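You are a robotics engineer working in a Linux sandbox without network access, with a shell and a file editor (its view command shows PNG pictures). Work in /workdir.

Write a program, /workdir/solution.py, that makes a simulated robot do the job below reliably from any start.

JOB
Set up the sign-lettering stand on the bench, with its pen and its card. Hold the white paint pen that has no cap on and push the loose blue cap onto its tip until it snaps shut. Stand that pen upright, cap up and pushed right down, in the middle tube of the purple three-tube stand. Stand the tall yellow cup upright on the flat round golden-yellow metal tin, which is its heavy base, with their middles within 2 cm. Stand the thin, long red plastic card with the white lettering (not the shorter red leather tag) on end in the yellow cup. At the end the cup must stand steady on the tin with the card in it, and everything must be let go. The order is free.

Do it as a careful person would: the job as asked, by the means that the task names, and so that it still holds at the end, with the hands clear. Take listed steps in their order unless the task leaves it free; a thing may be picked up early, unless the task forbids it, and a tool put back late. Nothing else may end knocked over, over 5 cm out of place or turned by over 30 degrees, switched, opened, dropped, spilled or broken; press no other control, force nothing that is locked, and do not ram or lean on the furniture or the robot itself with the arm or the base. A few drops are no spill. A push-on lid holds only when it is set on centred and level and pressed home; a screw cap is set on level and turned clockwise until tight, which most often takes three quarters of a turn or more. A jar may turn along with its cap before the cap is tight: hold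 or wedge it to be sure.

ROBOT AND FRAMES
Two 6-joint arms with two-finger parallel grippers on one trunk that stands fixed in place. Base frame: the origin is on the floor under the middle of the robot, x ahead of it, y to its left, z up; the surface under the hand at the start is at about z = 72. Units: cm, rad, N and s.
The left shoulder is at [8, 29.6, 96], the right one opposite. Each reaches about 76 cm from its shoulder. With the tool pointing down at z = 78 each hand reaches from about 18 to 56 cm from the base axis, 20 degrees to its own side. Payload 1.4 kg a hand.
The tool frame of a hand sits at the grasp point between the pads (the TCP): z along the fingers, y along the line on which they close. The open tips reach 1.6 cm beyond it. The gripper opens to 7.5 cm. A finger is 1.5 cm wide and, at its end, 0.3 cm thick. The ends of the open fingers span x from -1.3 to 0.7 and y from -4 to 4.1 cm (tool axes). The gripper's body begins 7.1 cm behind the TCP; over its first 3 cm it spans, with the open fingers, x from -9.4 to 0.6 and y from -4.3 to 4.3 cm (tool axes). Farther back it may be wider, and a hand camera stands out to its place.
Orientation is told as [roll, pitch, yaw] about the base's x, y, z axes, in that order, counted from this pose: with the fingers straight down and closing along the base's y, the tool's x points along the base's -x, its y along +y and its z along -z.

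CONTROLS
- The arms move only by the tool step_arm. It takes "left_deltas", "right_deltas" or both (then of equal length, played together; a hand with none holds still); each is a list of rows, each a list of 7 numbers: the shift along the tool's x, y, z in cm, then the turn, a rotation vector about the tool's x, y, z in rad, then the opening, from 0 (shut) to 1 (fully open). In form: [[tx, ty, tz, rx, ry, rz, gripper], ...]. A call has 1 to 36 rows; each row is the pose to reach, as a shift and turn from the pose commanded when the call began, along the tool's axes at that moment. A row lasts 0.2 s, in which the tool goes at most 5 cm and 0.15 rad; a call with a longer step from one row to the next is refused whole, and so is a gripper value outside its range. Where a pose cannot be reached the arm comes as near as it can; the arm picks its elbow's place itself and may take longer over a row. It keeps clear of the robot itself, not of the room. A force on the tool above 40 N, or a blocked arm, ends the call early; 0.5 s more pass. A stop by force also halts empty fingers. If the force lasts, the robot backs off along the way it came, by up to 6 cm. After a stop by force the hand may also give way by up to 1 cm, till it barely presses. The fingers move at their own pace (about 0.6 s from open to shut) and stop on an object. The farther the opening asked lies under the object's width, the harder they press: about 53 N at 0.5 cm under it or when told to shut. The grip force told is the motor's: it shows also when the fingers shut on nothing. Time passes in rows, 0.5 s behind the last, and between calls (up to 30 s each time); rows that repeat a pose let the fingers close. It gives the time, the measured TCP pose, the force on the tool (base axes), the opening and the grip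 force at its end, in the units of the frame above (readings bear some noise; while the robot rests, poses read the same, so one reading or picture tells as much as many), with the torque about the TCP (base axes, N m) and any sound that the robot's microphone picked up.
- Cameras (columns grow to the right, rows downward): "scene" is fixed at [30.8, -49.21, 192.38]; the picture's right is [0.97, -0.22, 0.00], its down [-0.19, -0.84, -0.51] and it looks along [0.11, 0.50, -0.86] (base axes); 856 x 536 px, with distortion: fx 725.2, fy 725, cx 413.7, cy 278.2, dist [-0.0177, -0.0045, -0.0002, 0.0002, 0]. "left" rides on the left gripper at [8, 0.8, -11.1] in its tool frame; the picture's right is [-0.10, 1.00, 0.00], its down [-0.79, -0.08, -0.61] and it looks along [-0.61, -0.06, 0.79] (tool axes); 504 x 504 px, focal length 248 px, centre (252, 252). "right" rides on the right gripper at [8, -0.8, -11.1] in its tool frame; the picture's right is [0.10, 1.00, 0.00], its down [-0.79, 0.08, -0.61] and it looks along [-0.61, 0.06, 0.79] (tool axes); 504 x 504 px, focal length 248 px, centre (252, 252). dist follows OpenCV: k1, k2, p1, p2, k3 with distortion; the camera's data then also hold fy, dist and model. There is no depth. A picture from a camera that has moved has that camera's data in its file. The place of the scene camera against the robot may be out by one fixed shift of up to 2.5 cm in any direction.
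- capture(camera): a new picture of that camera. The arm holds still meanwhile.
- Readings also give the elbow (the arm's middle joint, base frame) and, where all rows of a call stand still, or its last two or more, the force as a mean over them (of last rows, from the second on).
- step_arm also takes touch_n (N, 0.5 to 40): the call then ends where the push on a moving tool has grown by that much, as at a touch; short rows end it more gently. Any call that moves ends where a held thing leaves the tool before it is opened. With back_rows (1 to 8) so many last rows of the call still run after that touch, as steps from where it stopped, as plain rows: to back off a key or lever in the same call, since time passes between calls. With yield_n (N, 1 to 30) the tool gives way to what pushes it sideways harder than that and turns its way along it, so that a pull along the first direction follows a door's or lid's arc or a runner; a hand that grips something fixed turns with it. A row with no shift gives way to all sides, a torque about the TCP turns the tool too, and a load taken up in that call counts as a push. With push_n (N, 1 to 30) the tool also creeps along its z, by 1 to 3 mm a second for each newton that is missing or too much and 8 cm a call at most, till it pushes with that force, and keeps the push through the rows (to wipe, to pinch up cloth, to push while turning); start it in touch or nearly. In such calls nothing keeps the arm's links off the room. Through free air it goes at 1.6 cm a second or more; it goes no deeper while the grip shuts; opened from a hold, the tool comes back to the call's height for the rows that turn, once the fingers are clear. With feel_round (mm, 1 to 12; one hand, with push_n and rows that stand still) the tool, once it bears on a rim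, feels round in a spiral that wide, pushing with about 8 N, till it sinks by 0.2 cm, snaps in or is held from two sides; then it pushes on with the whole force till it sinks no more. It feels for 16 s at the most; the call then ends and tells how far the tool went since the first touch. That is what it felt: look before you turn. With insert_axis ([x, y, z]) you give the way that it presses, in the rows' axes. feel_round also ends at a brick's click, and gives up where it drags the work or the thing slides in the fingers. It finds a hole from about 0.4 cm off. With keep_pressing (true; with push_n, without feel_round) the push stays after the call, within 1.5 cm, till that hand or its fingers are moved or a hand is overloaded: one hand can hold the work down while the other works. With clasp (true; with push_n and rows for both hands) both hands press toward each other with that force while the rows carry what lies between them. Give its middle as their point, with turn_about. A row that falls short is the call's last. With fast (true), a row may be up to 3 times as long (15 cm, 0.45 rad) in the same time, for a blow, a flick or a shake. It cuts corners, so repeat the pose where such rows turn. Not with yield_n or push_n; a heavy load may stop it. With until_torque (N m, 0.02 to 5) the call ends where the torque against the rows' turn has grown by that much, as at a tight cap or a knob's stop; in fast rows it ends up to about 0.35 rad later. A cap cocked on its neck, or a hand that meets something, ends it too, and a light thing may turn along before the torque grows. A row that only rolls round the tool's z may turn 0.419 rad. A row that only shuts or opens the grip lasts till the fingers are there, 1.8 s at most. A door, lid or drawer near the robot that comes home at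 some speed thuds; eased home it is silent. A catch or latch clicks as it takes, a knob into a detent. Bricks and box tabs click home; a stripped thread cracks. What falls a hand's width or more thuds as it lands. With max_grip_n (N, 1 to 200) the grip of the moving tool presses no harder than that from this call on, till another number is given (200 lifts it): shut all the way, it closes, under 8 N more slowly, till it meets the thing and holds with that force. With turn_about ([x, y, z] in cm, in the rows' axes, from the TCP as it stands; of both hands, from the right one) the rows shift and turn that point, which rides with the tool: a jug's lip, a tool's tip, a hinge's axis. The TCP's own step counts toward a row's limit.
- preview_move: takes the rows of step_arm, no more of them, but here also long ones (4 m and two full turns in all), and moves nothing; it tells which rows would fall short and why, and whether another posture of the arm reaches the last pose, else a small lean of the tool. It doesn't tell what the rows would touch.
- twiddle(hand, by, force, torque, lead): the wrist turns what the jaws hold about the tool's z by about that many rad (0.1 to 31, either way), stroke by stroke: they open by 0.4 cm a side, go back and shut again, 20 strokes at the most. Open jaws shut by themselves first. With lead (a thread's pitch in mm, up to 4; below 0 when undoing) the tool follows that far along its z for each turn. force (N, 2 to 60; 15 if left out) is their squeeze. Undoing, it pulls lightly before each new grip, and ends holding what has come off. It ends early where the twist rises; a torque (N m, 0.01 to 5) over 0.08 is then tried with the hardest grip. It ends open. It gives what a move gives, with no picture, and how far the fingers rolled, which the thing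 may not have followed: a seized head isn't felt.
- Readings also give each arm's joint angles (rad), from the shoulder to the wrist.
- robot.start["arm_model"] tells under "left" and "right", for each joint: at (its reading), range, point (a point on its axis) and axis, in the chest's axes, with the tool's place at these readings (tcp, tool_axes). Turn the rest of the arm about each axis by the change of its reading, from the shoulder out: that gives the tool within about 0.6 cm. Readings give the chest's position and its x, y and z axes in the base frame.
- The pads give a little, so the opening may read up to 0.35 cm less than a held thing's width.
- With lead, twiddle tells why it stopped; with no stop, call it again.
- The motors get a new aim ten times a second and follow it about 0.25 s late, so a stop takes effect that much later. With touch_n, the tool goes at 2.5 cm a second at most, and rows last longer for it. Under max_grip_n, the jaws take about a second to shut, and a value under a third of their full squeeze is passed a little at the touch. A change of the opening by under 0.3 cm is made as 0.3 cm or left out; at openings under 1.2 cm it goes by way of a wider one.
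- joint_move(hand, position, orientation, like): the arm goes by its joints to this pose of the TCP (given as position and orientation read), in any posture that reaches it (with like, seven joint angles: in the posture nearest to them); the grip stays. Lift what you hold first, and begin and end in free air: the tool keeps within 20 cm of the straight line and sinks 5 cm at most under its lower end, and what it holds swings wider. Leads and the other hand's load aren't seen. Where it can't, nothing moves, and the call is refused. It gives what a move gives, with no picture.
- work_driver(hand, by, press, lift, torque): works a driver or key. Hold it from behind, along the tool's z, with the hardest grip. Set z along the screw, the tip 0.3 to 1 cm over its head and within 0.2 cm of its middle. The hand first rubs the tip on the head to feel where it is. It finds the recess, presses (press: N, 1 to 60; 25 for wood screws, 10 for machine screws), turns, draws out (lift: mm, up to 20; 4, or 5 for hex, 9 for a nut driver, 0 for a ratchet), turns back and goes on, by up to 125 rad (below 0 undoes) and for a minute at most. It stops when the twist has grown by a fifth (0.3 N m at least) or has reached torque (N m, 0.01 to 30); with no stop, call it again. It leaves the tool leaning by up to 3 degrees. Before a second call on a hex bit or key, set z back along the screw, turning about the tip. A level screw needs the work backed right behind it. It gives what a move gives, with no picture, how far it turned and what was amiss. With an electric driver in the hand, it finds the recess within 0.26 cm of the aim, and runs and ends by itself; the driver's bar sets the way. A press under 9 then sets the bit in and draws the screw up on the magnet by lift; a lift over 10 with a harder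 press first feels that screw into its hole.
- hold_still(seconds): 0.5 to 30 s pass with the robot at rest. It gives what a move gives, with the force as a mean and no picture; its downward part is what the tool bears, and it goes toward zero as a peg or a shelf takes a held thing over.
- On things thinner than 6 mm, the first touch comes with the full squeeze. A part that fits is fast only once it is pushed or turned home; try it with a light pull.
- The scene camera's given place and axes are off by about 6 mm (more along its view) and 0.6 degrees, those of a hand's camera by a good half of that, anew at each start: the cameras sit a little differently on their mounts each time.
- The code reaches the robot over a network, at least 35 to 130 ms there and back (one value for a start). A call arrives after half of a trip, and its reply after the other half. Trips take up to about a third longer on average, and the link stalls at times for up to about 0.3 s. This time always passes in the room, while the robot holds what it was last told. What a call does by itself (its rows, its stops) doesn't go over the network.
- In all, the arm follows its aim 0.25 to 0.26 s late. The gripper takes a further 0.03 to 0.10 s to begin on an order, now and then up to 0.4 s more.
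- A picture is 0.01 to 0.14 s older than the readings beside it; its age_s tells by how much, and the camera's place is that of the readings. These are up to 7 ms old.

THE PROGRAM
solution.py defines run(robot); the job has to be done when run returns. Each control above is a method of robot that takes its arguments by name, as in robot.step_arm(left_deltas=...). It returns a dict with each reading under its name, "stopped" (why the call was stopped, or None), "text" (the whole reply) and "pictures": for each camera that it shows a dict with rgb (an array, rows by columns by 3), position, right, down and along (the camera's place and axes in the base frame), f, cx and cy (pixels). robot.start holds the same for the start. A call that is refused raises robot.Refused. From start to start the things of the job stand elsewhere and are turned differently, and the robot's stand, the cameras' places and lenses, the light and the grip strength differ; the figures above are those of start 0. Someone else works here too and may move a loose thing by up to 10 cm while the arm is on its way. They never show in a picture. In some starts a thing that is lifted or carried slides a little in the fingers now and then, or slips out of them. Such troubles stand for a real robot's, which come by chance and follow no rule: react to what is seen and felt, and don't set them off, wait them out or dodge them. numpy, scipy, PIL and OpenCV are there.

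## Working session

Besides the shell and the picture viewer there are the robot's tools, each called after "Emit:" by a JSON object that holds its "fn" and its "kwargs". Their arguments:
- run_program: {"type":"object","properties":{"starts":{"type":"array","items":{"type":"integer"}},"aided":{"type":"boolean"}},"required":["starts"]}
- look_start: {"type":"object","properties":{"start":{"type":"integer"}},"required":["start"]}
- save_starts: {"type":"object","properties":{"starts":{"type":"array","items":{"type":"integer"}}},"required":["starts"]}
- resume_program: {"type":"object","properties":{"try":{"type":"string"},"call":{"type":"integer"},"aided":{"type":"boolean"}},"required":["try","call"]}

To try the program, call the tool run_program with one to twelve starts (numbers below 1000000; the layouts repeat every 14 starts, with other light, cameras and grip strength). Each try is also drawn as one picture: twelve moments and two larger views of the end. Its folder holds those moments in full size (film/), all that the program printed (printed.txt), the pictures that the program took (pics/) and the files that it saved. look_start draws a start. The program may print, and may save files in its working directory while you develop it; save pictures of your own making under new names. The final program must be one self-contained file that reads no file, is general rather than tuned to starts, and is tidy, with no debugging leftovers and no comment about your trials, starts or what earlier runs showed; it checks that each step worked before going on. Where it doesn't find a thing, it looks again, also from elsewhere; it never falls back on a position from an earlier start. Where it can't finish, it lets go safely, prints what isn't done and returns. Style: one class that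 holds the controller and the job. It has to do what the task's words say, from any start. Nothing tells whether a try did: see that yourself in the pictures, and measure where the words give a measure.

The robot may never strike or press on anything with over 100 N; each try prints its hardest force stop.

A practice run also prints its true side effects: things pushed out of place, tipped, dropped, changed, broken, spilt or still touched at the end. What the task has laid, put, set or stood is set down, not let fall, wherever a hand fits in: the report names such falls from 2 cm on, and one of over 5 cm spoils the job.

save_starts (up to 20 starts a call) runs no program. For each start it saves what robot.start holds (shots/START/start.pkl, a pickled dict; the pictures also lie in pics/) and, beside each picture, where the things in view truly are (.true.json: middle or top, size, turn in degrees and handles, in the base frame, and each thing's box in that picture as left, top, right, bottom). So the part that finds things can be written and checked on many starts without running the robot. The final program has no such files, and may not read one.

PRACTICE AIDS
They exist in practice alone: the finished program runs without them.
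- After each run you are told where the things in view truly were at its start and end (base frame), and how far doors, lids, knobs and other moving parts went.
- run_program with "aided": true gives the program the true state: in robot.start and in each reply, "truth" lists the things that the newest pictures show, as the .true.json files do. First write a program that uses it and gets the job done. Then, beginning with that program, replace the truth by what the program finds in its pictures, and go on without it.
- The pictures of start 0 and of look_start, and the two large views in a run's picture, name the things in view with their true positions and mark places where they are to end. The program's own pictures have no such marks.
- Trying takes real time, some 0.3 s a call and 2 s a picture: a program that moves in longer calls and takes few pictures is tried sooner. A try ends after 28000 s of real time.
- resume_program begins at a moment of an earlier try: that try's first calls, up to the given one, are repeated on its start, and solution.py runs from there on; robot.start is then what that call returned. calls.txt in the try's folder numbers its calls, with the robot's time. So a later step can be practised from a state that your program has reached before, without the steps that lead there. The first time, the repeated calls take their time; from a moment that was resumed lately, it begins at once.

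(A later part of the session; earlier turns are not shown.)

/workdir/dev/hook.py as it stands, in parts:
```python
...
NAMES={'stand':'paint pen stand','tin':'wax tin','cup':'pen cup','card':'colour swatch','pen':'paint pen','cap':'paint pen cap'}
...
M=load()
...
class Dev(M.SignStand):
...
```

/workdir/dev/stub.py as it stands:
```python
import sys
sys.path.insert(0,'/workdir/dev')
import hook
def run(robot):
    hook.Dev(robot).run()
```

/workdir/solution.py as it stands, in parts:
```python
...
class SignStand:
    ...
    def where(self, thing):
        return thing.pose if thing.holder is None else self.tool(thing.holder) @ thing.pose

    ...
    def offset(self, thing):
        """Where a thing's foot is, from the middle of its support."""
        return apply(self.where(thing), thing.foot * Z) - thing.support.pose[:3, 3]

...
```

Emit:
{"fn": "run_program", "kwargs": {"starts": [4000,4001,4002,4003,4004,4005,4006,4007,4008,4009,4010,4011], "aided": false}}

```text
start 4000: the program ran to its end; ended at 303 s after 186 calls; force stops 0; side effects: none; picture: runs/024_start4000/film.png
truly, at the start (base frame, cm): paint pen middle [50.1, -4.9, 72.8], turned 91.0 degrees; paint pen stand middle well top [54.0, 15.0, 72.8], turned 0.0 degrees; pen cup middle [54.7, 37.6, 76.5], turned 121.0 degrees; wax tin middle [51.7, 2.9, 73.0], turned 72.0 degrees; colour swatch middle [40.6, 22.1, 72.2], turned 153.0 degrees; wheeled stand middle [10.5, 304.0, 33.7], turned 0.0 degrees; paint pen stand middle [54.0, 15.0, 74.4], turned 0.0 degrees; paint pen cap middle [48.0, -23.0, 74.0], turned 0.0 degrees; printed vase middle [65.1, 32.1, 76.5], turned 20.0 degrees; badge front middle [61.2, -43.5, 72.3], turned -88.0 degrees; badge back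 middle [61.2, -35.0, 72.3], turned -88.0 degrees; paint pot cap middle [67.5, 17.5, 77.2], turned -92.0 degrees; leather key tag middle [63.0, -53.0, 72.2], turned -88.0 degrees; printed vase middle [65.2, 43.0, 76.5], turned 0.0 degrees; paint pot middle [67.5, 17.5, 74.7], turned -92.0 degrees; printed mount middle [61.0, 6.5, 72.9], turned -88.0 degrees
truly, at the end (base frame, cm): paint pen middle [54.2, 14.8, 78.9], turned 100.0 degrees; paint pen stand middle well top [54.0, 15.0, 72.8], turned 0.0 degrees; pen cup middle [50.2, 5.6, 78.5], turned 72.0 degrees; wax tin middle [50.6, 5.8, 73.0], turned 70.0 degrees; colour swatch middle [50.4, 5.8, 78.1], turned -175.0 degrees; pen tub top [50.2, 5.6, 74.4], turned 72.0 degrees; wheeled stand middle [10.5, 304.0, 33.7], turned 0.0 degrees; paint pen cap middle [54.2, 14.8, 84.3], turned 48.0 degrees; paint pen stand middle [54.0, 15.0, 74.4], turned 0.0 degrees; ball bearing middle [60.5, -23.5, 72.3], turned -92.0 degrees; idler wheel middle [61.2, -15.0, 72.9], turned -88.0 degrees; badge back middle [61.2, -35.0, 72.3], turned -88.0 degrees; printed vase middle [65.1, 32.1, 76.5], turned 20.0 degrees; ball bearing middle [64.5, -25.0, 72.3], turned -88.0 degrees; paint pot cap middle [67.5, 17.5, 77.2], turned -92.0 degrees; badge front middle [61.2, -43.5, 72.3], turned -88.0 degrees
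truly, parts that move: bench scale tare button slides from 0 (shut) to 3 (open) mm: -0 at the start, -0 to -0 on the way, -0 at the end; insert press power switch turns from 0 (shut) to 24 (open) degrees: -0 at the start, -0 to -0 on the way, -0 at the end
The sign-lettering stand is set up.

start 4001: the program ran to its end; ended at 299 s after 187 calls; force stops 0; side effects: none; picture: runs/024_start4001/film.png
truly, at the start (base frame, cm): paint pen middle [45.1, -9.9, 72.8], turned 91.0 degrees; paint pen stand middle well top [49.0, 10.0, 72.8], turned 0.0 degrees; pen cup middle [43.4, 35.0, 76.5], turned 141.0 degrees; wax tin middle [39.7, -1.2, 73.0], turned -7.0 degrees; colour swatch middle [33.2, 18.6, 72.2], turned -166.0 degrees; pen tub top [43.4, 35.0, 72.4], turned 141.0 degrees; wheeled stand middle [5.5, 299.0, 33.7], turned 0.0 degrees; paint pen cap middle [43.0, -28.0, 74.0], turned 0.0 degrees; brass insert middle [55.5, -5.5, 72.6], turned -92.0 degrees; paint pen stand middle [49.0, 10.0, 74.4], turned 0.0 degrees; idler wheel middle [56.2, -20.0, 72.9], turned -88.0 degrees; printed mount middle [56.0, 1.5, 72.9], turned -88.0 degrees; brass insert middle [59.0, -7.5, 72.6], turned -88.0 degrees; ball bearing middle [55.5, -28.5, 72.3], turned -92.0 degrees; brass insert middle [62.5, -6.0, 72.6], turned -95.0 degrees; idler wheel middle [63.0, -18.0, 72.9], turned -95.0 degrees
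truly, at the end (base frame, cm): paint pen middle [49.2, 9.8, 78.9], turned 100.0 degrees; paint pen stand middle well top [49.0, 10.0, 72.8], turned 0.0 degrees; pen cup middle [48.1, -0.1, 78.5], turned 112.0 degrees; wax tin middle [48.3, 0.0, 73.0], turned -7.0 degrees; colour swatch middle [48.5, 0.2, 78.1], turned 115.0 degrees; pen tub top [48.1, -0.1, 74.4], turned 112.0 degrees; wheeled stand middle [5.5, 299.0, 33.7], turned 0.0 degrees; paint pen cap middle [49.2, 9.8, 84.3], turned 122.0 degrees; paint pen stand middle [49.0, 10.0, 74.4], turned 0.0 degrees; ball bearing middle [55.5, -28.5, 72.3], turned -92.0 degrees; idler wheel middle [56.2, -20.0, 72.9], turned -88.0 degrees; printed vase middle [60.1, 27.1, 76.5], turned 20.0 degrees; ball bearing middle [59.5, -30.0, 72.3], turned -88.0 degrees; badge back middle [56.2, -40.0, 72.3], turned -88.0 degrees; printed vase middle [60.2, 38.0, 76.5], turned 0.0 degrees; game turret middle [49.0, 50.0, 74.8], turned -95.0 degrees
truly, parts that move: bench scale tare button slides from 0 (shut) to 3 (open) mm: -0 at the start, -0 to -0 on the way, -0 at the end; bench scale power switch turns from 0 (shut) to 24 (open) degrees: -0 at the start, -0 to -0 on the way, -0 at the end; insert press power switch turns from 0 (shut) to 24 (open) degrees: -0 at the start, -0 to -0 on the way, -0 at the end
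The sign-lettering stand is set up.

start 4002: the program ran to its end; ended at 312 s after 191 calls; force stops 0; side effects: none; picture: runs/024_start4002/film.png
truly, at the start (base frame, cm): paint pen middle [50.1, -9.9, 72.8], turned 91.0 degrees; paint pen stand middle well top [54.0, 10.0, 72.8], turned 0.0 degrees; pen cup middle [50.1, 34.8, 76.5], turned -50.0 degrees; wax tin middle [48.3, 0.3, 73.0], turned -102.0 degrees; colour swatch middle [39.8, 11.7, 72.2], turned 170.0 degrees; pen tub top [50.1, 34.8, 72.4], turned -50.0 degrees; wheeled stand middle [10.5, 299.0, 33.7], turned 0.0 degrees; paint pen cap middle [48.0, -28.0, 74.0], turned 0.0 degrees; badge front middle [61.2, -48.5, 72.3], turned -88.0 degrees; paint pen stand middle [54.0, 10.0, 74.4], turned 0.0 degrees; badge back middle [61.2, -40.0, 72.3], turned -88.0 degrees; leather key tag middle [63.0, -58.0, 72.2], turned -88.0 degrees; ball bearing middle [60.5, -28.5, 72.3], turned -92.0 degrees; badge front middle [68.0, -47.0, 72.3], turned -95.0 degrees; printed vase middle [65.1, 27.1, 76.5], turned 20.0 degrees; badge back middle [68.0, -39.0, 72.3], turned -95.0 degrees
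truly, at the end (base frame, cm): paint pen middle [54.3, 9.8, 78.9], turned 106.0 degrees; paint pen stand middle well top [54.0, 10.0, 72.8], turned 0.0 degrees; pen cup middle [43.9, -3.7, 78.5], turned -95.0 degrees; wax tin middle [44.6, -3.2, 73.0], turned -106.0 degrees; colour swatch middle [44.5, -3.3, 78.1], turned 36.0 degrees; pen tub top [43.9, -3.7, 74.4], turned -95.0 degrees; wheeled stand middle [10.5, 299.0, 33.7], turned 0.0 degrees; paint pen cap middle [54.3, 9.8, 84.3], turned 102.0 degrees; paint pen stand middle [54.0, 10.0, 74.4], turned 0.0 degrees; ball bearing middle [60.5, -28.5, 72.3], turned -92.0 degrees; idler wheel middle [61.2, -20.0, 72.9], turned -88.0 degrees; printed vase middle [65.1, 27.1, 76.5], turned 20.0 degrees; game turret middle [54.0, 50.0, 74.8], turned -95.0 degrees; badge back middle [61.2, -40.0, 72.3], turned -88.0 degrees; ball bearing middle [64.5, -30.0, 72.3], turned -88.0 degrees; printed vase middle [65.2, 38.0, 76.5], turned 0.0 degrees
truly, parts that move: insert press power switch turns from 0 (shut) to 24 (open) degrees: -0 at the start, -0 to -0 on the way, -0 at the end; bench scale tare button slides from 0 (shut) to 3 (open) mm: -0 at the start, -0 to -0 on the way, -0 at the end
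The sign-lettering stand is set up.

start 4003: the program ran to its end; ended at 331 s after 205 calls; force stops 0; side effects: none; picture: runs/024_start4003/film.png
truly, at the start (base frame, cm): paint pen middle [50.1, -4.9, 72.8], turned 91.0 degrees; paint pen stand middle well top [54.0, 15.0, 72.8], turned 0.0 degrees; pen cup middle [46.4, 32.9, 76.5], turned -83.0 degrees; wax tin middle [49.2, 5.7, 73.0], turned -5.0 degrees; colour swatch middle [35.1, 18.8, 72.2], turned -111.0 degrees; wheeled stand middle [10.5, 304.0, 33.7], turned 0.0 degrees; paint pen stand middle [54.0, 15.0, 74.4], turned 0.0 degrees; printed vase middle [65.1, 32.1, 76.5], turned 20.0 degrees; paint pen cap middle [48.0, -23.0, 74.0], turned 0.0 degrees; badge front middle [61.2, -43.5, 72.3], turned -88.0 degrees; badge back middle [61.2, -35.0, 72.3], turned -88.0 degrees; printed vase middle [65.2, 43.0, 76.5], turned 0.0 degrees; leather key tag middle [63.0, -53.0, 72.2], turned -88.0 degrees; paint pot cap middle [67.5, 17.5, 77.2], turned -92.0 degrees; game turret middle [54.0, 55.0, 74.8], turned -95.0 degrees; paint pot middle [67.5, 17.5, 74.7], turned -92.0 degrees
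truly, at the end (base frame, cm): paint pen middle [54.3, 14.8, 78.9], turned 105.0 degrees; paint pen stand middle well top [54.0, 15.0, 72.8], turned 0.0 degrees; pen cup middle [49.3, 5.5, 78.5], turned -111.0 degrees; wax tin middle [49.2, 5.7, 73.0], turned -5.0 degrees; colour swatch middle [49.8, 5.7, 78.1], turned 130.0 degrees; pen tub top [49.3, 5.5, 74.4], turned -111.0 degrees; wheeled stand middle [10.5, 304.0, 33.7], turned 0.0 degrees; paint pen cap middle [54.3, 14.8, 84.3], turned -17.0 degrees; paint pen stand middle [54.0, 15.0, 74.4], turned 0.0 degrees; ball bearing middle [60.5, -23.5, 72.3], turned -92.0 degrees; badge back middle [61.2, -35.0, 72.3], turned -88.0 degrees; printed vase middle [65.1, 32.1, 76.5], turned 20.0 degrees; idler wheel middle [61.2, -15.0, 72.9], turned -88.0 degrees; ball bearing middle [64.5, -25.0, 72.3], turned -88.0 degrees; paint pot cap middle [67.5, 17.5, 77.2], turned -92.0 degrees; badge front middle [61.2, -43.5, 72.3], turned -88.0 degrees
truly, parts that move: bench scale tare button slides from 0 (shut) to 3 (open) mm: -0 at the start, -0 to -0 on the way, -0 at the end; insert press power switch turns from 0 (shut) to 24 (open) degrees: -0 at the start, -0 to -0 on the way, -0 at the end
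The sign-lettering stand is set up.

start 4004: the program ran to its end; ended at 334 s after 199 calls; force stops 0; side effects: none; picture: runs/024_start4004/film.png
truly, at the start (base frame, cm): paint pen middle [50.1, -4.9, 72.8], turned 91.0 degrees; paint pen stand middle well top [54.0, 15.0, 72.8], turned 0.0 degrees; pen cup middle [52.8, 40.6, 76.5], turned -63.0 degrees; wax tin middle [48.9, 4.0, 73.0], turned 24.0 degrees; colour swatch middle [48.7, 32.1, 72.2], turned -156.0 degrees; pen tub top [52.8, 40.6, 72.4], turned -63.0 degrees; paint pen cap middle [48.0, -23.0, 74.0], turned 0.0 degrees; badge front middle [61.2, -43.5, 72.3], turned -88.0 degrees; badge back middle [61.2, -35.0, 72.3], turned -88.0 degrees; leather key tag middle [63.0, -53.0, 72.2], turned -88.0 degrees; brass eyelet middle [60.0, -61.5, 72.2], turned -88.0 degrees; brass eyelet middle [62.5, -59.5, 72.2], turned -95.0 degrees; badge front middle [68.0, -42.0, 72.3], turned -95.0 degrees; ball bearing middle [60.5, -23.5, 72.3], turned -92.0 degrees; leather key tag middle [68.0, -52.5, 72.2], turned -95.0 degrees; badge back middle [68.0, -34.0, 72.3], turned -95.0 degrees
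truly, at the end (base frame, cm): paint pen middle [54.3, 14.9, 78.9], turned 109.0 degrees; paint pen stand middle well top [54.0, 15.0, 72.8], turned 0.0 degrees; pen cup middle [48.7, 3.8, 78.5], turned -103.0 degrees; wax tin middle [48.9, 4.0, 73.0], turned 24.0 degrees; colour swatch middle [49.1, 4.0, 78.1], turned 125.0 degrees; pen tub top [48.7, 3.8, 74.4], turned -103.0 degrees; wheeled stand middle [10.5, 304.0, 33.7], turned 0.0 degrees; paint pen cap middle [54.3, 14.9, 84.3], turned -18.0 degrees; paint pen stand middle [54.0, 15.0, 74.4], turned 0.0 degrees; ball bearing middle [60.5, -23.5, 72.3], turned -92.0 degrees; badge back middle [61.2, -35.0, 72.3], turned -88.0 degrees; idler wheel middle [61.2, -15.0, 72.9], turned -88.0 degrees; printed vase middle [65.1, 32.1, 76.5], turned 20.0 degrees; ball bearing middle [64.5, -25.0, 72.3], turned -88.0 degrees; paint pot cap middle [67.5, 17.5, 77.2], turned -92.0 degrees; badge front middle [61.2, -43.5, 72.3], turned -88.0 degrees
truly, parts that move: insert press power switch turns from 0 (shut) to 24 (open) degrees: -0 at the start, -0 to -0 on the way, -0 at the end; bench scale power switch turns from 0 (shut) to 24 (open) degrees: -0 at the start, -0 to -0 on the way, -0 at the end; bench scale tare button slides from 0 (shut) to 3 (open) mm: -0 at the start, -0 to -0 on the way, -0 at the end
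The sign-lettering stand is set up.

start 4005: the program ran to its end; ended at 313 s after 192 calls; force stops 0; side effects: none; picture: runs/024_start4005/film.png
truly, at the start (base frame, cm): paint pen middle [50.1, -9.9, 72.8], turned 91.0 degrees; paint pen stand middle well top [54.0, 10.0, 72.8], turned 0.0 degrees; pen cup middle [50.1, 33.3, 76.5], turned -119.0 degrees; wax tin middle [46.6, -2.0, 73.0], turned -165.0 degrees; colour swatch middle [51.8, 23.4, 72.2], turned -94.0 degrees; pen tub top [50.1, 33.3, 72.4], turned -119.0 degrees; wheeled stand middle [10.5, 299.0, 33.7], turned 0.0 degrees; paint pen cap middle [48.0, -28.0, 74.0], turned 0.0 degrees; badge front middle [61.2, -48.5, 72.3], turned -88.0 degrees; badge back middle [61.2, -40.0, 72.3], turned -88.0 degrees; leather key tag middle [63.0, -58.0, 72.2], turned -88.0 degrees; paint pen stand middle [54.0, 10.0, 74.4], turned 0.0 degrees; ball bearing middle [60.5, -28.5, 72.3], turned -92.0 degrees; badge front middle [68.0, -47.0, 72.3], turned -95.0 degrees; badge back middle [68.0, -39.0, 72.3], turned -95.0 degrees; leather key tag middle [68.0, -57.5, 72.2], turned -95.0 degrees
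truly, at the end (base frame, cm): paint pen middle [54.3, 9.9, 78.9], turned 93.0 degrees; paint pen stand middle well top [54.0, 10.0, 72.8], turned 0.0 degrees; pen cup middle [46.2, -2.1, 78.5], turned -174.0 degrees; wax tin middle [46.6, -2.0, 73.0], turned -165.0 degrees; colour swatch middle [47.1, -1.5, 78.1], turned 109.0 degrees; pen tub top [46.2, -2.1, 74.4], turned -174.0 degrees; wheeled stand middle [10.5, 299.0, 33.7], turned 0.0 degrees; paint pen cap middle [54.3, 9.9, 84.3], turned -4.0 degrees; paint pen stand middle [54.0, 10.0, 74.4], turned 0.0 degrees; ball bearing middle [60.5, -28.5, 72.3], turned -92.0 degrees; idler wheel middle [61.2, -20.0, 72.9], turned -88.0 degrees; printed vase middle [65.1, 27.1, 76.5], turned 20.0 degrees; game turret middle [54.0, 50.0, 74.8], turned -95.0 degrees; badge back middle [61.2, -40.0, 72.3], turned -88.0 degrees; ball bearing middle [64.5, -30.0, 72.3], turned -88.0 degrees; printed vase middle [65.2, 38.0, 76.5], turned 0.0 degrees
truly, parts that move: insert press power switch turns from 0 (shut) to 24 (open) degrees: -0 at the start, -0 to -0 on the way, -0 at the end; bench scale tare button slides from 0 (shut) to 3 (open) mm: -0 at the start, -0 to -0 on the way, -0 at the end
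The sign-lettering stand is set up.

start 4006: the program ran to its end; ended at 323 s after 198 calls; force stops 0; side effects: none; picture: runs/024_start4006/film.png
truly, at the start (base frame, cm): paint pen middle [50.1, -9.9, 72.8], turned 91.0 degrees; paint pen stand middle well top [54.0, 10.0, 72.8], turned 0.0 degrees; pen cup middle [50.1, 28.3, 76.5], turned 107.0 degrees; wax tin middle [49.1, -1.5, 73.0], turned -80.0 degrees; colour swatch middle [38.4, 27.7, 72.2], turned 103.0 degrees; wheeled stand middle [10.5, 299.0, 33.7], turned 0.0 degrees; paint pen stand middle [54.0, 10.0, 74.4], turned 0.0 degrees; paint pen cap middle [48.0, -28.0, 74.0], turned 0.0 degrees; printed vase middle [65.1, 27.1, 76.5], turned 20.0 degrees; game turret middle [54.0, 50.0, 74.8], turned -95.0 degrees; paint pot cap middle [67.5, 12.5, 77.2], turned -92.0 degrees; printed vase middle [65.2, 38.0, 76.5], turned 0.0 degrees; game turret middle [48.0, 56.0, 74.8], turned -88.0 degrees; badge back middle [61.2, -40.0, 72.3], turned -88.0 degrees; paint pot middle [67.5, 12.5, 74.7], turned -92.0 degrees; badge front middle [61.2, -48.5, 72.3], turned -88.0 degrees
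truly, at the end (base frame, cm): paint pen middle [54.3, 9.9, 78.9], turned 68.0 degrees; paint pen stand middle well top [54.0, 10.0, 72.8], turned 0.0 degrees; pen cup middle [49.3, -1.7, 78.5], turned 74.0 degrees; wax tin middle [49.1, -1.5, 73.0], turned -80.0 degrees; colour swatch middle [49.1, -1.8, 78.1], turned 26.0 degrees; pen tub top [49.3, -1.7, 74.4], turned 74.0 degrees; wheeled stand middle [10.5, 299.0, 33.7], turned 0.0 degrees; paint pen cap middle [54.3, 9.9, 84.3], turned 70.0 degrees; paint pen stand middle [54.0, 10.0, 74.4], turned 0.0 degrees; ball bearing middle [60.5, -28.5, 72.3], turned -92.0 degrees; idler wheel middle [61.2, -20.0, 72.9], turned -88.0 degrees; printed vase middle [65.1, 27.1, 76.5], turned 20.0 degrees; game turret middle [54.0, 50.0, 74.8], turned -95.0 degrees; badge back middle [61.2, -40.0, 72.3], turned -88.0 degrees; ball bearing middle [64.5, -30.0, 72.3], turned -88.0 degrees; printed vase middle [65.2, 38.0, 76.5], turned 0.0 degrees
truly, parts that move: bench scale tare button slides from 0 (shut) to 3 (open) mm: -0 at the start, -0 to -0 on the way, -0 at the end; insert press power switch turns from 0 (shut) to 24 (open) degrees: -0 at the start, -0 to -0 on the way, -0 at the end
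The sign-lettering stand is set up.

start 4007: the program ran to its end; ended at 338 s after 219 calls; force stops 0; side effects: none; picture: runs/024_start4007/film.png
truly, at the start (base frame, cm): paint pen middle [50.1, -14.9, 72.8], turned 91.0 degrees; paint pen stand middle well top [54.0, 5.0, 72.8], turned 0.0 degrees; pen cup middle [46.4, 26.4, 76.5], turned 45.0 degrees; wax tin middle [47.6, -7.4, 73.0], turned -102.0 degrees; colour swatch middle [37.1, 28.0, 72.2], turned -87.0 degrees; pen tub top [46.4, 26.4, 72.4], turned 45.0 degrees; wheeled stand middle [10.5, 294.0, 33.7], turned 0.0 degrees; paint pen cap middle [48.0, -33.0, 74.0], turned 0.0 degrees; brass insert middle [60.5, -10.5, 72.6], turned -92.0 degrees; paint pen stand middle [54.0, 5.0, 74.4], turned 0.0 degrees; printed mount middle [61.0, -3.5, 72.9], turned -88.0 degrees; idler wheel middle [61.2, -25.0, 72.9], turned -88.0 degrees; brass insert middle [64.0, -12.5, 72.6], turned -88.0 degrees; brass insert middle [67.5, -11.0, 72.6], turned -95.0 degrees; ball bearing middle [60.5, -33.5, 72.3], turned -92.0 degrees; printed mount middle [67.0, -3.0, 72.9], turned -95.0 degrees
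truly, at the end (base frame, cm): paint pen middle [54.3, 4.8, 78.9], turned 91.0 degrees; paint pen stand middle well top [54.0, 5.0, 72.8], turned 0.0 degrees; pen cup middle [47.6, -7.6, 78.5], turned 13.0 degrees; wax tin middle [47.6, -7.4, 73.0], turned -102.0 degrees; colour swatch middle [48.1, -7.1, 78.1], turned 127.0 degrees; pen tub top [47.6, -7.6, 74.4], turned 13.0 degrees; wheeled stand middle [10.5, 294.0, 33.7], turned 0.0 degrees; paint pen cap middle [54.3, 4.8, 84.3], turned 51.0 degrees; game turret middle [54.0, 45.0, 74.8], turned -95.0 degrees; game turret middle [48.0, 51.0, 74.8], turned -88.0 degrees; idler wheel middle [61.2, -25.0, 72.9], turned -88.0 degrees; ball bearing middle [60.5, -33.5, 72.3], turned -92.0 degrees; paint pen stand middle [54.0, 5.0, 74.4], turned 0.0 degrees; printed vase middle [65.1, 22.1, 76.5], turned 20.0 degrees; printed vase middle [65.2, 33.0, 76.5], turned 0.0 degrees; brass insert middle [60.5, -10.5, 72.6], turned -92.0 degrees
truly, parts that move: bench scale tare button slides from 0 (shut) to 3 (open) mm: -0 at the start, -0 to -0 on the way, -0 at the end; insert press power switch turns from 0 (shut) to 24 (open) degrees: -0 at the start, -0 to -0 on the way, -0 at the end
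stand_card: the card has slipped out of the left hand
The sign-lettering stand is set up.

start 4008: the program ran to its end; ended at 301 s after 183 calls; force stops 0; side effects: none; picture: runs/024_start4008/film.png
truly, at the start (base frame, cm): paint pen middle [45.1, -14.9, 72.8], turned 91.0 degrees; paint pen stand middle well top [49.0, 5.0, 72.8], turned 0.0 degrees; pen cup middle [44.7, 31.1, 76.5], turned 170.0 degrees; wax tin middle [39.8, -5.8, 73.0], turned 32.0 degrees; colour swatch middle [50.9, 15.9, 72.2], turned -42.0 degrees; pen tub top [44.7, 31.1, 72.4], turned 170.0 degrees; wheeled stand middle [5.5, 294.0, 33.7], turned 0.0 degrees; paint pen stand middle [49.0, 5.0, 74.4], turned 0.0 degrees; printed vase middle [60.1, 22.1, 76.5], turned 20.0 degrees; paint pot cap middle [62.5, 7.5, 77.2], turned -92.0 degrees; printed vase middle [60.2, 33.0, 76.5], turned 0.0 degrees; paint pot middle [62.5, 7.5, 74.7], turned -92.0 degrees; printed mount middle [56.0, -3.5, 72.9], turned -88.0 degrees; game turret middle [49.0, 45.0, 74.8], turned -95.0 degrees; paint pen cap middle [43.0, -33.0, 74.0], turned 0.0 degrees; bench scale tare button middle [67.6, 20.3, 75.6], slid to -0.0 (shut 0.0, open 0.3)
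truly, at the end (base frame, cm): paint pen middle [49.3, 4.8, 78.9], turned 102.0 degrees; paint pen stand middle well top [49.0, 5.0, 72.8], turned 0.0 degrees; pen cup middle [39.9, -5.9, 78.5], turned 132.0 degrees; wax tin middle [39.8, -5.8, 73.0], turned 32.0 degrees; colour swatch middle [40.1, -5.8, 78.1], turned -34.0 degrees; pen tub top [39.9, -5.9, 74.4], turned 132.0 degrees; wheeled stand middle [5.5, 294.0, 33.7], turned 0.0 degrees; paint pen cap middle [49.3, 4.8, 84.3], turned 54.0 degrees; game turret middle [49.0, 45.0, 74.8], turned -95.0 degrees; idler wheel middle [56.2, -25.0, 72.9], turned -88.0 degrees; ball bearing middle [55.5, -33.5, 72.3], turned -92.0 degrees; printed vase middle [60.1, 22.1, 76.5], turned 20.0 degrees; printed vase middle [60.2, 33.0, 76.5], turned 0.0 degrees; game turret middle [43.0, 51.0, 74.8], turned -88.0 degrees; paint pen stand middle [49.0, 5.0, 74.4], turned 0.0 degrees; brass insert middle [55.5, -10.5, 72.6], turned -92.0 degrees
truly, parts that move: bench scale tare button slides from 0 (shut) to 3 (open) mm: -0 at the start, -0 to -0 on the way, -0 at the end; bench scale power switch turns from 0 (shut) to 24 (open) degrees: -0 at the start, -0 to -0 on the way, -0 at the end; insert press power switch turns from 0 (shut) to 24 (open) degrees: -0 at the start, -0 to -0 on the way, -0 at the end; label printer print button slides from 0 (shut) to 3 (open) mm: -0 at the start, -0 to -0 on the way, -0 at the end; bench scale platter slides from 0 (shut) to 3 (open) mm: -0 at the start, -0 to -0 on the way, -0 at the end
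The sign-lettering stand is set up.

start 4009: the program ran to its end; ended at 349 s after 240 calls; force stops 0; side effects: none; picture: runs/024_start4009/film.png
truly, at the start (base frame, cm): paint pen middle [50.1, -9.9, 72.8], turned 91.0 degrees; paint pen stand middle well top [54.0, 10.0, 72.8], turned 0.0 degrees; pen cup middle [53.1, 32.0, 76.5], turned -138.0 degrees; wax tin middle [49.8, -1.3, 73.0], turned 98.0 degrees; colour swatch middle [37.4, 13.6, 72.2], turned -18.0 degrees; pen tub top [53.1, 32.0, 72.4], turned -138.0 degrees; paint pen stand middle [54.0, 10.0, 74.4], turned 0.0 degrees; paint pen cap middle [48.0, -28.0, 74.0], turned 0.0 degrees; printed vase middle [65.1, 27.1, 76.5], turned 20.0 degrees; paint pot cap middle [67.5, 12.5, 77.2], turned -92.0 degrees; game turret middle [54.0, 50.0, 74.8], turned -95.0 degrees; printed vase middle [65.2, 38.0, 76.5], turned 0.0 degrees; printed mount middle [61.0, 1.5, 72.9], turned -88.0 degrees; paint pot middle [67.5, 12.5, 74.7], turned -92.0 degrees; badge back middle [61.2, -40.0, 72.3], turned -88.0 degrees; game turret middle [48.0, 56.0, 74.8], turned -88.0 degrees
truly, at the end (base frame, cm): paint pen middle [53.5, 10.3, 79.0], turned 91.0 degrees; paint pen stand middle well top [54.1, 10.0, 72.8], turned 0.0 degrees; pen cup middle [49.8, -1.4, 78.5], turned -167.0 degrees; wax tin middle [49.8, -1.3, 73.0], turned 98.0 degrees; colour swatch middle [50.1, -1.2, 78.1], turned 18.0 degrees; pen tub top [49.8, -1.4, 74.4], turned -167.0 degrees; paint pen cap middle [52.7, 10.7, 84.3], turned 117.0 degrees; paint pen stand middle [54.1, 10.0, 74.4], turned 0.0 degrees; ball bearing middle [60.5, -28.5, 72.3], turned -92.0 degrees; idler wheel middle [61.2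, -20.0, 72.9], turned -88.0 degrees; printed vase middle [65.1, 27.1, 76.5], turned 20.0 degrees; game turret middle [54.0, 50.0, 74.8], turned -95.0 degrees; badge back middle [61.2, -40.0, 72.3], turned -88.0 degrees; ball bearing middle [64.5, -30.0, 72.3], turned -88.0 degrees; game turret middle [48.0, 56.0, 74.8], turned -88.0 degrees; printed vase middle [65.2, 38.0, 76.5], turned 0.0 degrees
truly, parts that move: bench scale tare button slides from 0 (shut) to 3 (open) mm: -0 at the start, -0 to -0 on the way, -0 at the end; insert press power switch turns from 0 (shut) to 24 (open) degrees: -0 at the start, -0 to -0 on the way, -0 at the end
The sign-lettering stand is set up.

start 4010: the program ran to its end; ended at 302 s after 191 calls; force stops 0; side effects: none; picture: runs/024_start4010/film.png
truly, at the start (base frame, cm): paint pen middle [55.1, -4.9, 72.8], turned 91.0 degrees; paint pen stand middle well top [59.0, 15.0, 72.8], turned 0.0 degrees; pen cup middle [58.6, 28.3, 76.5], turned -162.0 degrees; wax tin middle [53.0, 4.6, 73.0], turned -16.0 degrees; colour swatch middle [45.5, 21.5, 72.2], turned -70.0 degrees; pen tub top [58.6, 28.3, 72.4], turned -162.0 degrees; paint pen cap middle [53.0, -23.0, 74.0], turned 0.0 degrees; paint pen stand middle [59.0, 15.0, 74.4], turned 0.0 degrees; badge front middle [66.2, -43.5, 72.3], turned -88.0 degrees; badge back middle [66.2, -35.0, 72.3], turned -88.0 degrees; leather key tag middle [68.0, -53.0, 72.2], turned -88.0 degrees; printed vase middle [70.1, 32.1, 76.5], turned 20.0 degrees; game turret middle [59.0, 55.0, 74.8], turned -95.0 degrees; printed vase middle [70.2, 43.0, 76.5], turned 0.0 degrees; paint pot cap middle [72.5, 17.5, 77.2], turned -92.0 degrees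; badge front middle [73.0, -42.0, 72.3], turned -95.0 degrees
truly, at the end (base frame, cm): paint pen middle [59.3, 15.0, 78.9], turned 111.0 degrees; paint pen stand middle well top [59.0, 15.0, 72.8], turned 0.0 degrees; pen cup middle [52.9, 4.4, 78.5], turned 165.0 degrees; wax tin middle [53.0, 4.6, 73.0], turned -16.0 degrees; colour swatch middle [52.9, 4.3, 78.1], turned -83.0 degrees; pen tub top [52.9, 4.4, 74.4], turned 165.0 degrees; paint pen cap middle [59.3, 15.0, 84.3], turned -23.0 degrees; paint pen stand middle [59.0, 15.0, 74.4], turned 0.0 degrees; ball bearing middle [65.5, -23.5, 72.3], turned -92.0 degrees; idler wheel middle [66.2, -15.0, 72.9], turned -88.0 degrees; badge back middle [66.2, -35.0, 72.3], turned -88.0 degrees; printed vase middle [70.1, 32.1, 76.5], turned 20.0 degrees; ball bearing middle [69.5, -25.0, 72.3], turned -88.0 degrees; badge front middle [66.2, -43.5, 72.3], turned -88.0 degrees; game turret middle [59.0, 55.0, 74.8], turned -95.0 degrees; paint pot cap middle [72.5, 17.5, 77.2], turned -92.0 degrees
truly, parts that move: bench scale tare button slides from 0 (shut) to 3 (open) mm: -0 at the start, -0 to -0 on the way, -0 at the end; insert press power switch turns from 0 (shut) to 24 (open) degrees: -0 at the start, -0 to -0 on the way, -0 at the end
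The sign-lettering stand is set up.

start 4011: the program ran to its end; ended at 309 s after 191 calls; force stops 0; side effects: none; picture: runs/024_start4011/film.png
truly, at the start (base frame, cm): paint pen middle [55.1, -9.9, 72.8], turned 91.0 degrees; paint pen stand middle well top [59.0, 10.0, 72.8], turned 0.0 degrees; pen cup middle [60.0, 28.0, 76.5], turned 74.0 degrees; wax tin middle [48.8, -1.7, 73.0], turned 16.0 degrees; colour swatch middle [56.9, 19.0, 72.2], turned 158.0 degrees; pen tub top [60.0, 28.0, 72.4], turned 74.0 degrees; wheeled stand middle [15.5, 299.0, 33.7], turned 0.0 degrees; paint pen cap middle [53.0, -28.0, 74.0], turned 0.0 degrees; badge front middle [66.2, -48.5, 72.3], turned -88.0 degrees; badge back middle [66.2, -40.0, 72.3], turned -88.0 degrees; paint pen stand middle [59.0, 10.0, 74.4], turned 0.0 degrees; leather key tag middle [68.0, -58.0, 72.2], turned -88.0 degrees; ball bearing middle [65.5, -28.5, 72.3], turned -92.0 degrees; badge front middle [73.0, -47.0, 72.3], turned -95.0 degrees; leather key tag middle [73.0, -57.5, 72.2], turned -95.0 degrees; printed vase middle [70.1, 27.1, 76.5], turned 20.0 degrees
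truly, at the end (base frame, cm): paint pen middle [59.3, 9.8, 78.9], turned 100.0 degrees; paint pen stand middle well top [59.0, 10.0, 72.8], turned 0.0 degrees; pen cup middle [48.9, -1.8, 78.5], turned 42.0 degrees; wax tin middle [48.8, -1.7, 73.0], turned 16.0 degrees; colour swatch middle [49.1, -1.6, 78.1], turned 137.0 degrees; pen tub top [48.9, -1.8, 74.4], turned 42.0 degrees; wheeled stand middle [15.5, 299.0, 33.7], turned 0.0 degrees; paint pen cap middle [59.3, 9.8, 84.3], turned 15.0 degrees; paint pen stand middle [59.0, 10.0, 74.4], turned 0.0 degrees; idler wheel middle [66.2, -20.0, 72.9], turned -88.0 degrees; printed vase middle [70.1, 27.1, 76.5], turned 20.0 degrees; badge back middle [66.2, -40.0, 72.3], turned -88.0 degrees; printed vase middle [70.2, 38.0, 76.5], turned 0.0 degrees; brass insert middle [65.5, -5.5, 72.6], turned -92.0 degrees
truly, parts that move: bench scale tare button slides from 0 (shut) to 3 (open) mm: -0 at the start, -0 to -0 on the way, -0 at the end; insert press power switch turns from 0 (shut) to 24 (open) degrees: -0 at the start, -0 to -0 on the way, -0 at the end
The sign-lettering stand is set up.
```

View /workdir/runs/024_start4009/film.png

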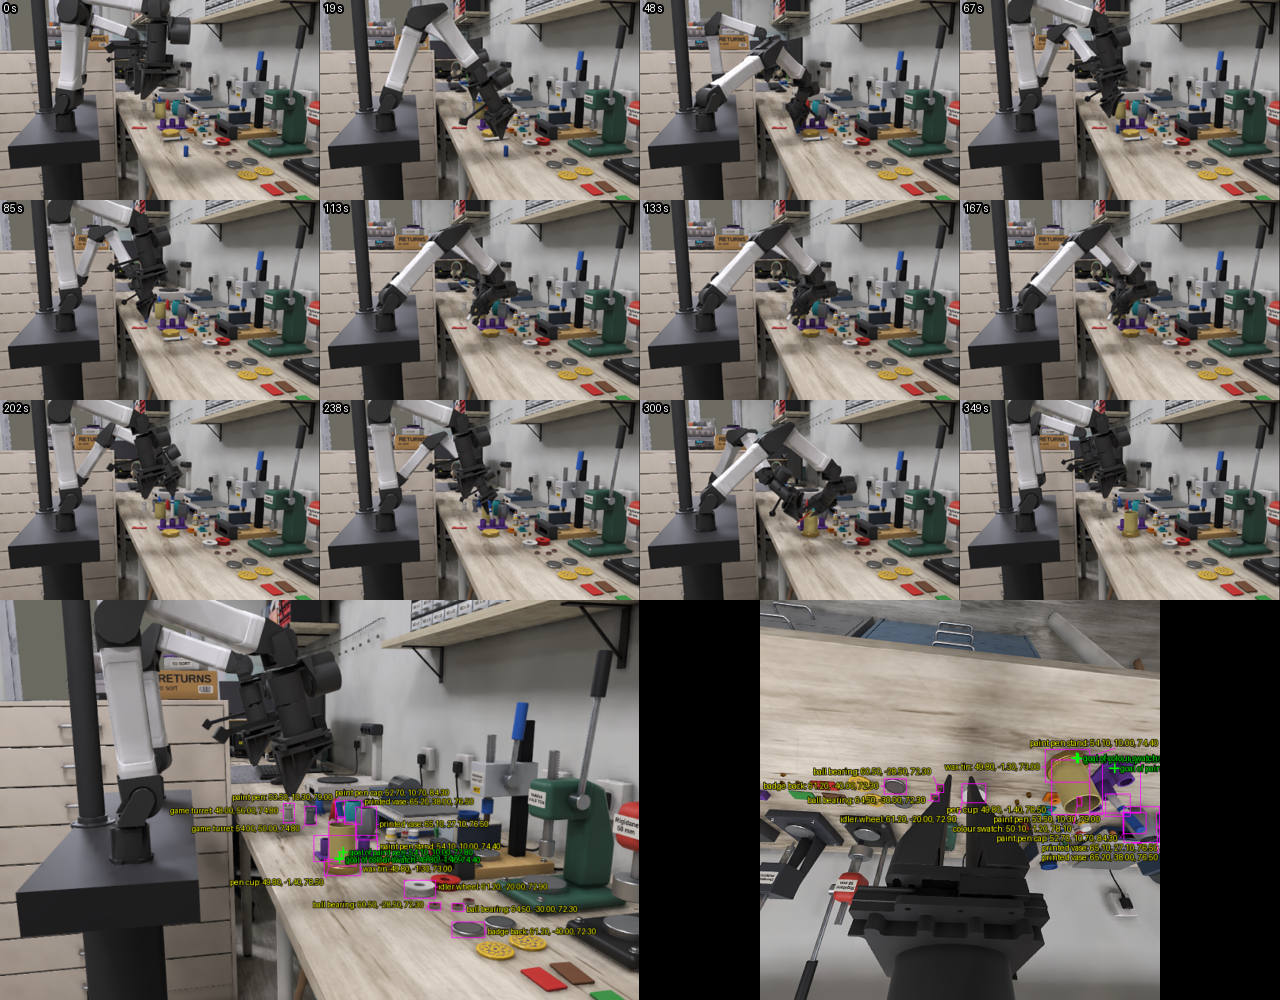

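```bash
cd /workdir; ls runs/024_start4009 runs/024_start4009/film; ls runs/024_start4009/pics | grep png | tr '\n' ' '; echo; head -c 600 runs/024_start4009/calls.txt; wc -l runs/024_start4009/calls.txt
```

```text
runs/024_start4009:
calls.txt
film
film.png
pics
printed.txt
solution.py

runs/024_start4009/film:
00_0s.png
01_19s.png
02_48s.png
03_67s.png
04_85s.png
05_113s.png
06_133s.png
07_167s.png
08_202s.png
09_238s.png
10_300s.png
11_349s.png
000_left.png 000_right.png 000_scene.png 002_left.png 005_right.png 007_right.png 011_left.png 015_right.png 019_right.png 024_right.png 029_right.png 034_right.png 041_right.png 048_left.png 052_left.png 057_left.png 062_left.png 067_right.png 071_right.png 073_right.png 078_right.png 083_right.png 087_left.png 088_right.png 090_left.png 091_right.png 095_left.png 096_right.png 100_left.png 101_right.png 110_left.png 117_left.png 121_left.png 127_left.png 128_right.png 131_left.png 132_right.png 135_left.png 136_right.png 141_left.png 145_left.png 149_left.png 154_left.png 158_right.png 159_left.png 164_left.png 173_left.png 178_left.png 185_left.png 187_left.png 191_left.png 193_left.png 196_left.png 201_left.png 206_left.png 210_left.png 214_left.png 219_left.png 224_left.png 228_left.png 231_left.png 233_left.png 237_left.png 243_left.png 245_right.png 250_right.png 252_right.png 259_right.png 264_right.png 266_right.png 274_right.png 
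1 2.8 s step_arm
2 2.9 s capture
3 6.6 s step_arm
4 6.7 s capture
5 9.6 s step_arm
6 9.6 s capture
7 12.9 s step_arm
8 15.1 s step_arm
9 15.2 s capture
10 16.7 s step_arm
11 19.4 s step_arm
12 19.5 s capture
13 21.2 s step_arm
14 22.2 s step_arm
15 23.1 s step_arm
16 23.2 s capture
17 24.9 s step_arm
18 25.8 s step_arm
19 26.8 s step_arm
20 26.9 s capture
21 28.4 s step_arm
22 29.8 s step_arm
23 31.1 s step_arm
24 31.2 s capture
25 34.8 s step_arm
26 40.3 s step_arm
27 44.5 s step_arm
28 44.5 s capture
29 47.6 s step_arm
30 48.8 s step_arm
31 50.1 s step_arm
32 53.7 s step_arm
33 53.8 s captur240 runs/024_start4009/calls.txt
```

```bash
cd /workdir; python3 - <<'E'
import cv2,numpy as np
n='159_left 164_left 173_left 178_left 185_left 187_left 191_left 193_left 196_left'.split()
ims=[]
for k in n:
    im=cv2.imread(f'runs/024_start4009/pics/{k}.png')[60:340,90:420]; im=cv2.resize(im,None,fx=1.35,fy=1.35); cv2.putText(im,k,(5,20),0,0.7,(255,0,255),2); ims.append(im)
cv2.imwrite('view/a.png',np.vstack([np.hstack(ims[i:i+3]) for i in (0,3,6)]))
E
sed -n '125,180p' runs/024_start4009/calls.txt | awk '{printf "%s:%s:%s ",$1,$2,substr($4,1,1)}'
```

```text
125:167.7:c 126:169.8:s 127:171.8:s 128:173.7:s 129:174.9:s 130:175.0:c 131:176.5:s 132:180.1:s 133:180.2:c 134:180.3:c 135:185.6:s 136:191.2:s 137:193.9:s 138:194.0:c 139:196.1:s 140:197.1:s 141:198.0:s 142:199.0:s 143:200.0:s 144:201.0:s 145:201.9:s 146:202.0:c 147:203.1:s 148:204.1:s 149:205.0:s 150:206.0:s 151:206.1:c 152:209.2:s 153:212.4:s 154:213.5:s 155:214.9:s 156:218.5:s 157:218.6:c 158:220.5:s 159:220.6:c 160:222.2:s 161:225.4:s 162:225.5:c 163:228.6:s 164:228.7:c 165:229.9:s 166:231.7:s 167:231.8:c 168:233.5:s 169:234.5:s 170:235.5:s 171:236.4:s 172:236.5:c 173:238.2:s 174:239.2:s 175:240.1:s 176:240.2:c 177:241.7:s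 178:243.0:s 179:244.4:s 180:244.5:c 
```

View /workdir/view/a.png

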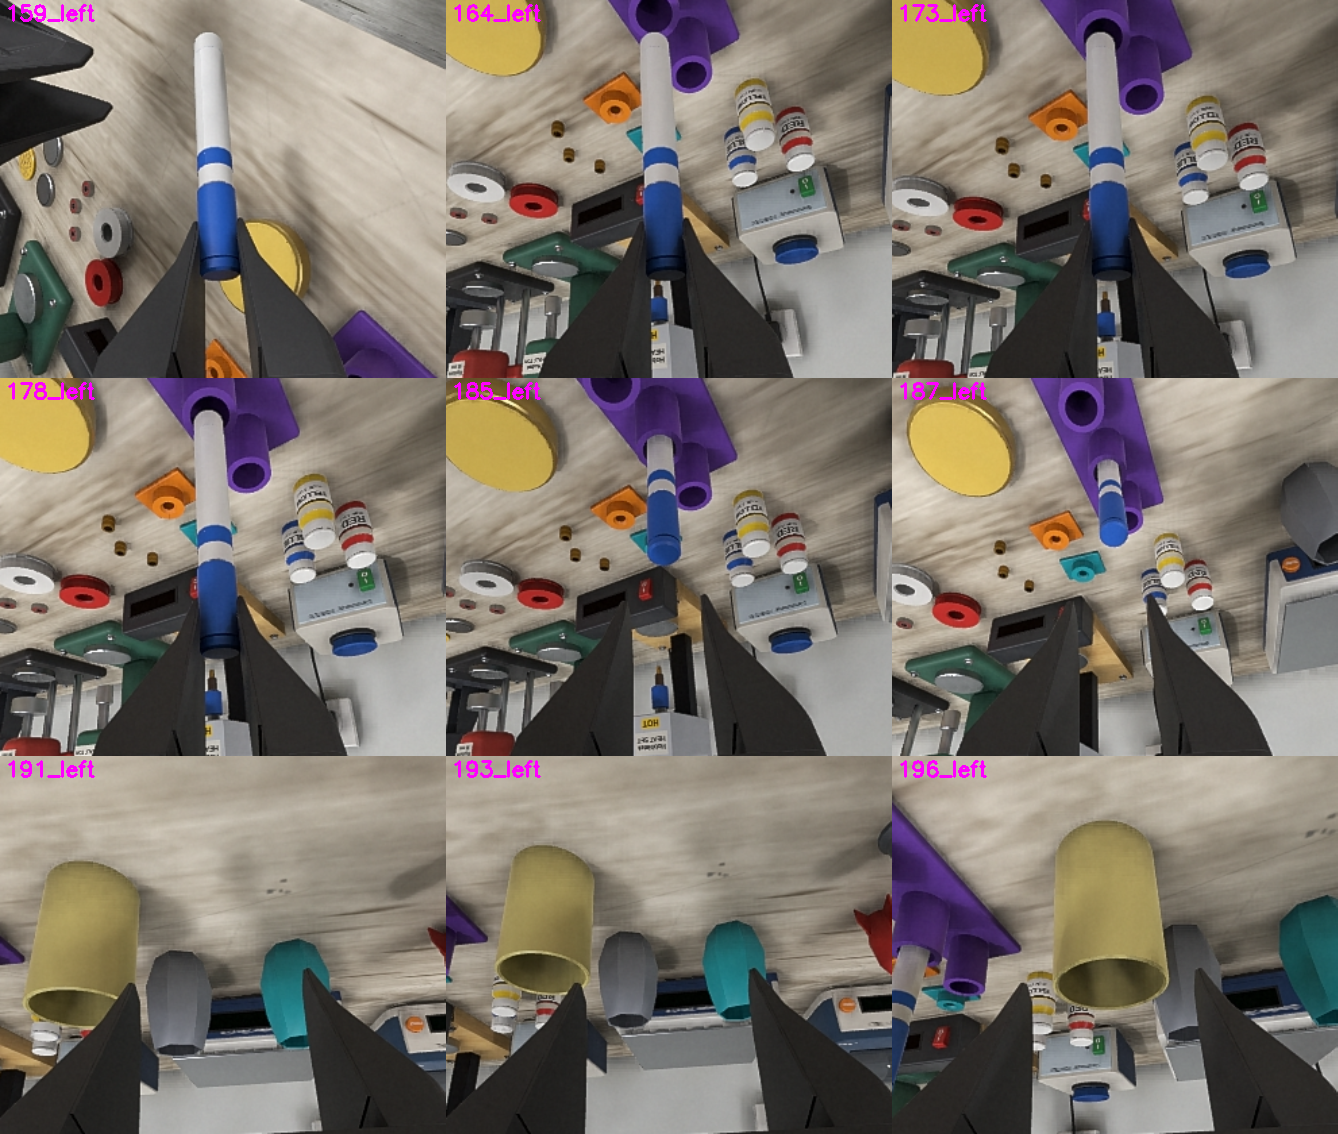

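```bash
cd /workdir; cat >> dev/hook.py <<'E'

class Probe(Dev):
    """practice only: tells the pen's true lean while it is stood, then ends"""
    def tell(s,tag):
        if not getattr(s,'on',0): return
        s.robot.capture(camera='left'); T=s.robot.truth
        p,c,st=(np.array(T[NAMES[n]]['centre']) for n in('pen','cap','stand')); ax=(c-p)/np.linalg.norm(c-p)
        u=(st-s.left.arm.point[0])*[1,1,0]; u/=np.linalg.norm(u); R=np.array([u,np.cross(M.Z,u),M.Z])
        w=s.where(s.pen); F=np.array(s.robot.last['left_wrist_force'])
        print(f"{tag:7s} foot {R@(p-6.12*ax-st)} lean {np.degrees(R@ax)[:2].round(1)} | est foot {R@s.offset(s.pen)} lean {np.degrees(R@w[:3,2])[:2].round(1)} F {(R@F).round(0)}")
    def move(s,*a,**k): Dev.move(s,*a,**k); s.tell('move')
    def relax(s,*a): Dev.relax(s,*a); s.tell('relax')
    def grip(s,*a): Dev.grip(s,*a); s.tell('grip')
    def stand_pen(s):
        s.on=1; Dev.stand_pen(s); s.tell('end'); s.on=0
    def undone(s): return [x for x in Dev.undone(s) if x[0].__name__ in('cap_pen','stand_pen')]
E
sed 's/hook.Dev/hook.Probe/' dev/stub.py > solution.py; cat solution.py
```

```text
import sys
sys.path.insert(0,'/workdir/dev')
import hook
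def run(robot):
    hook.Probe(robot).run()
```

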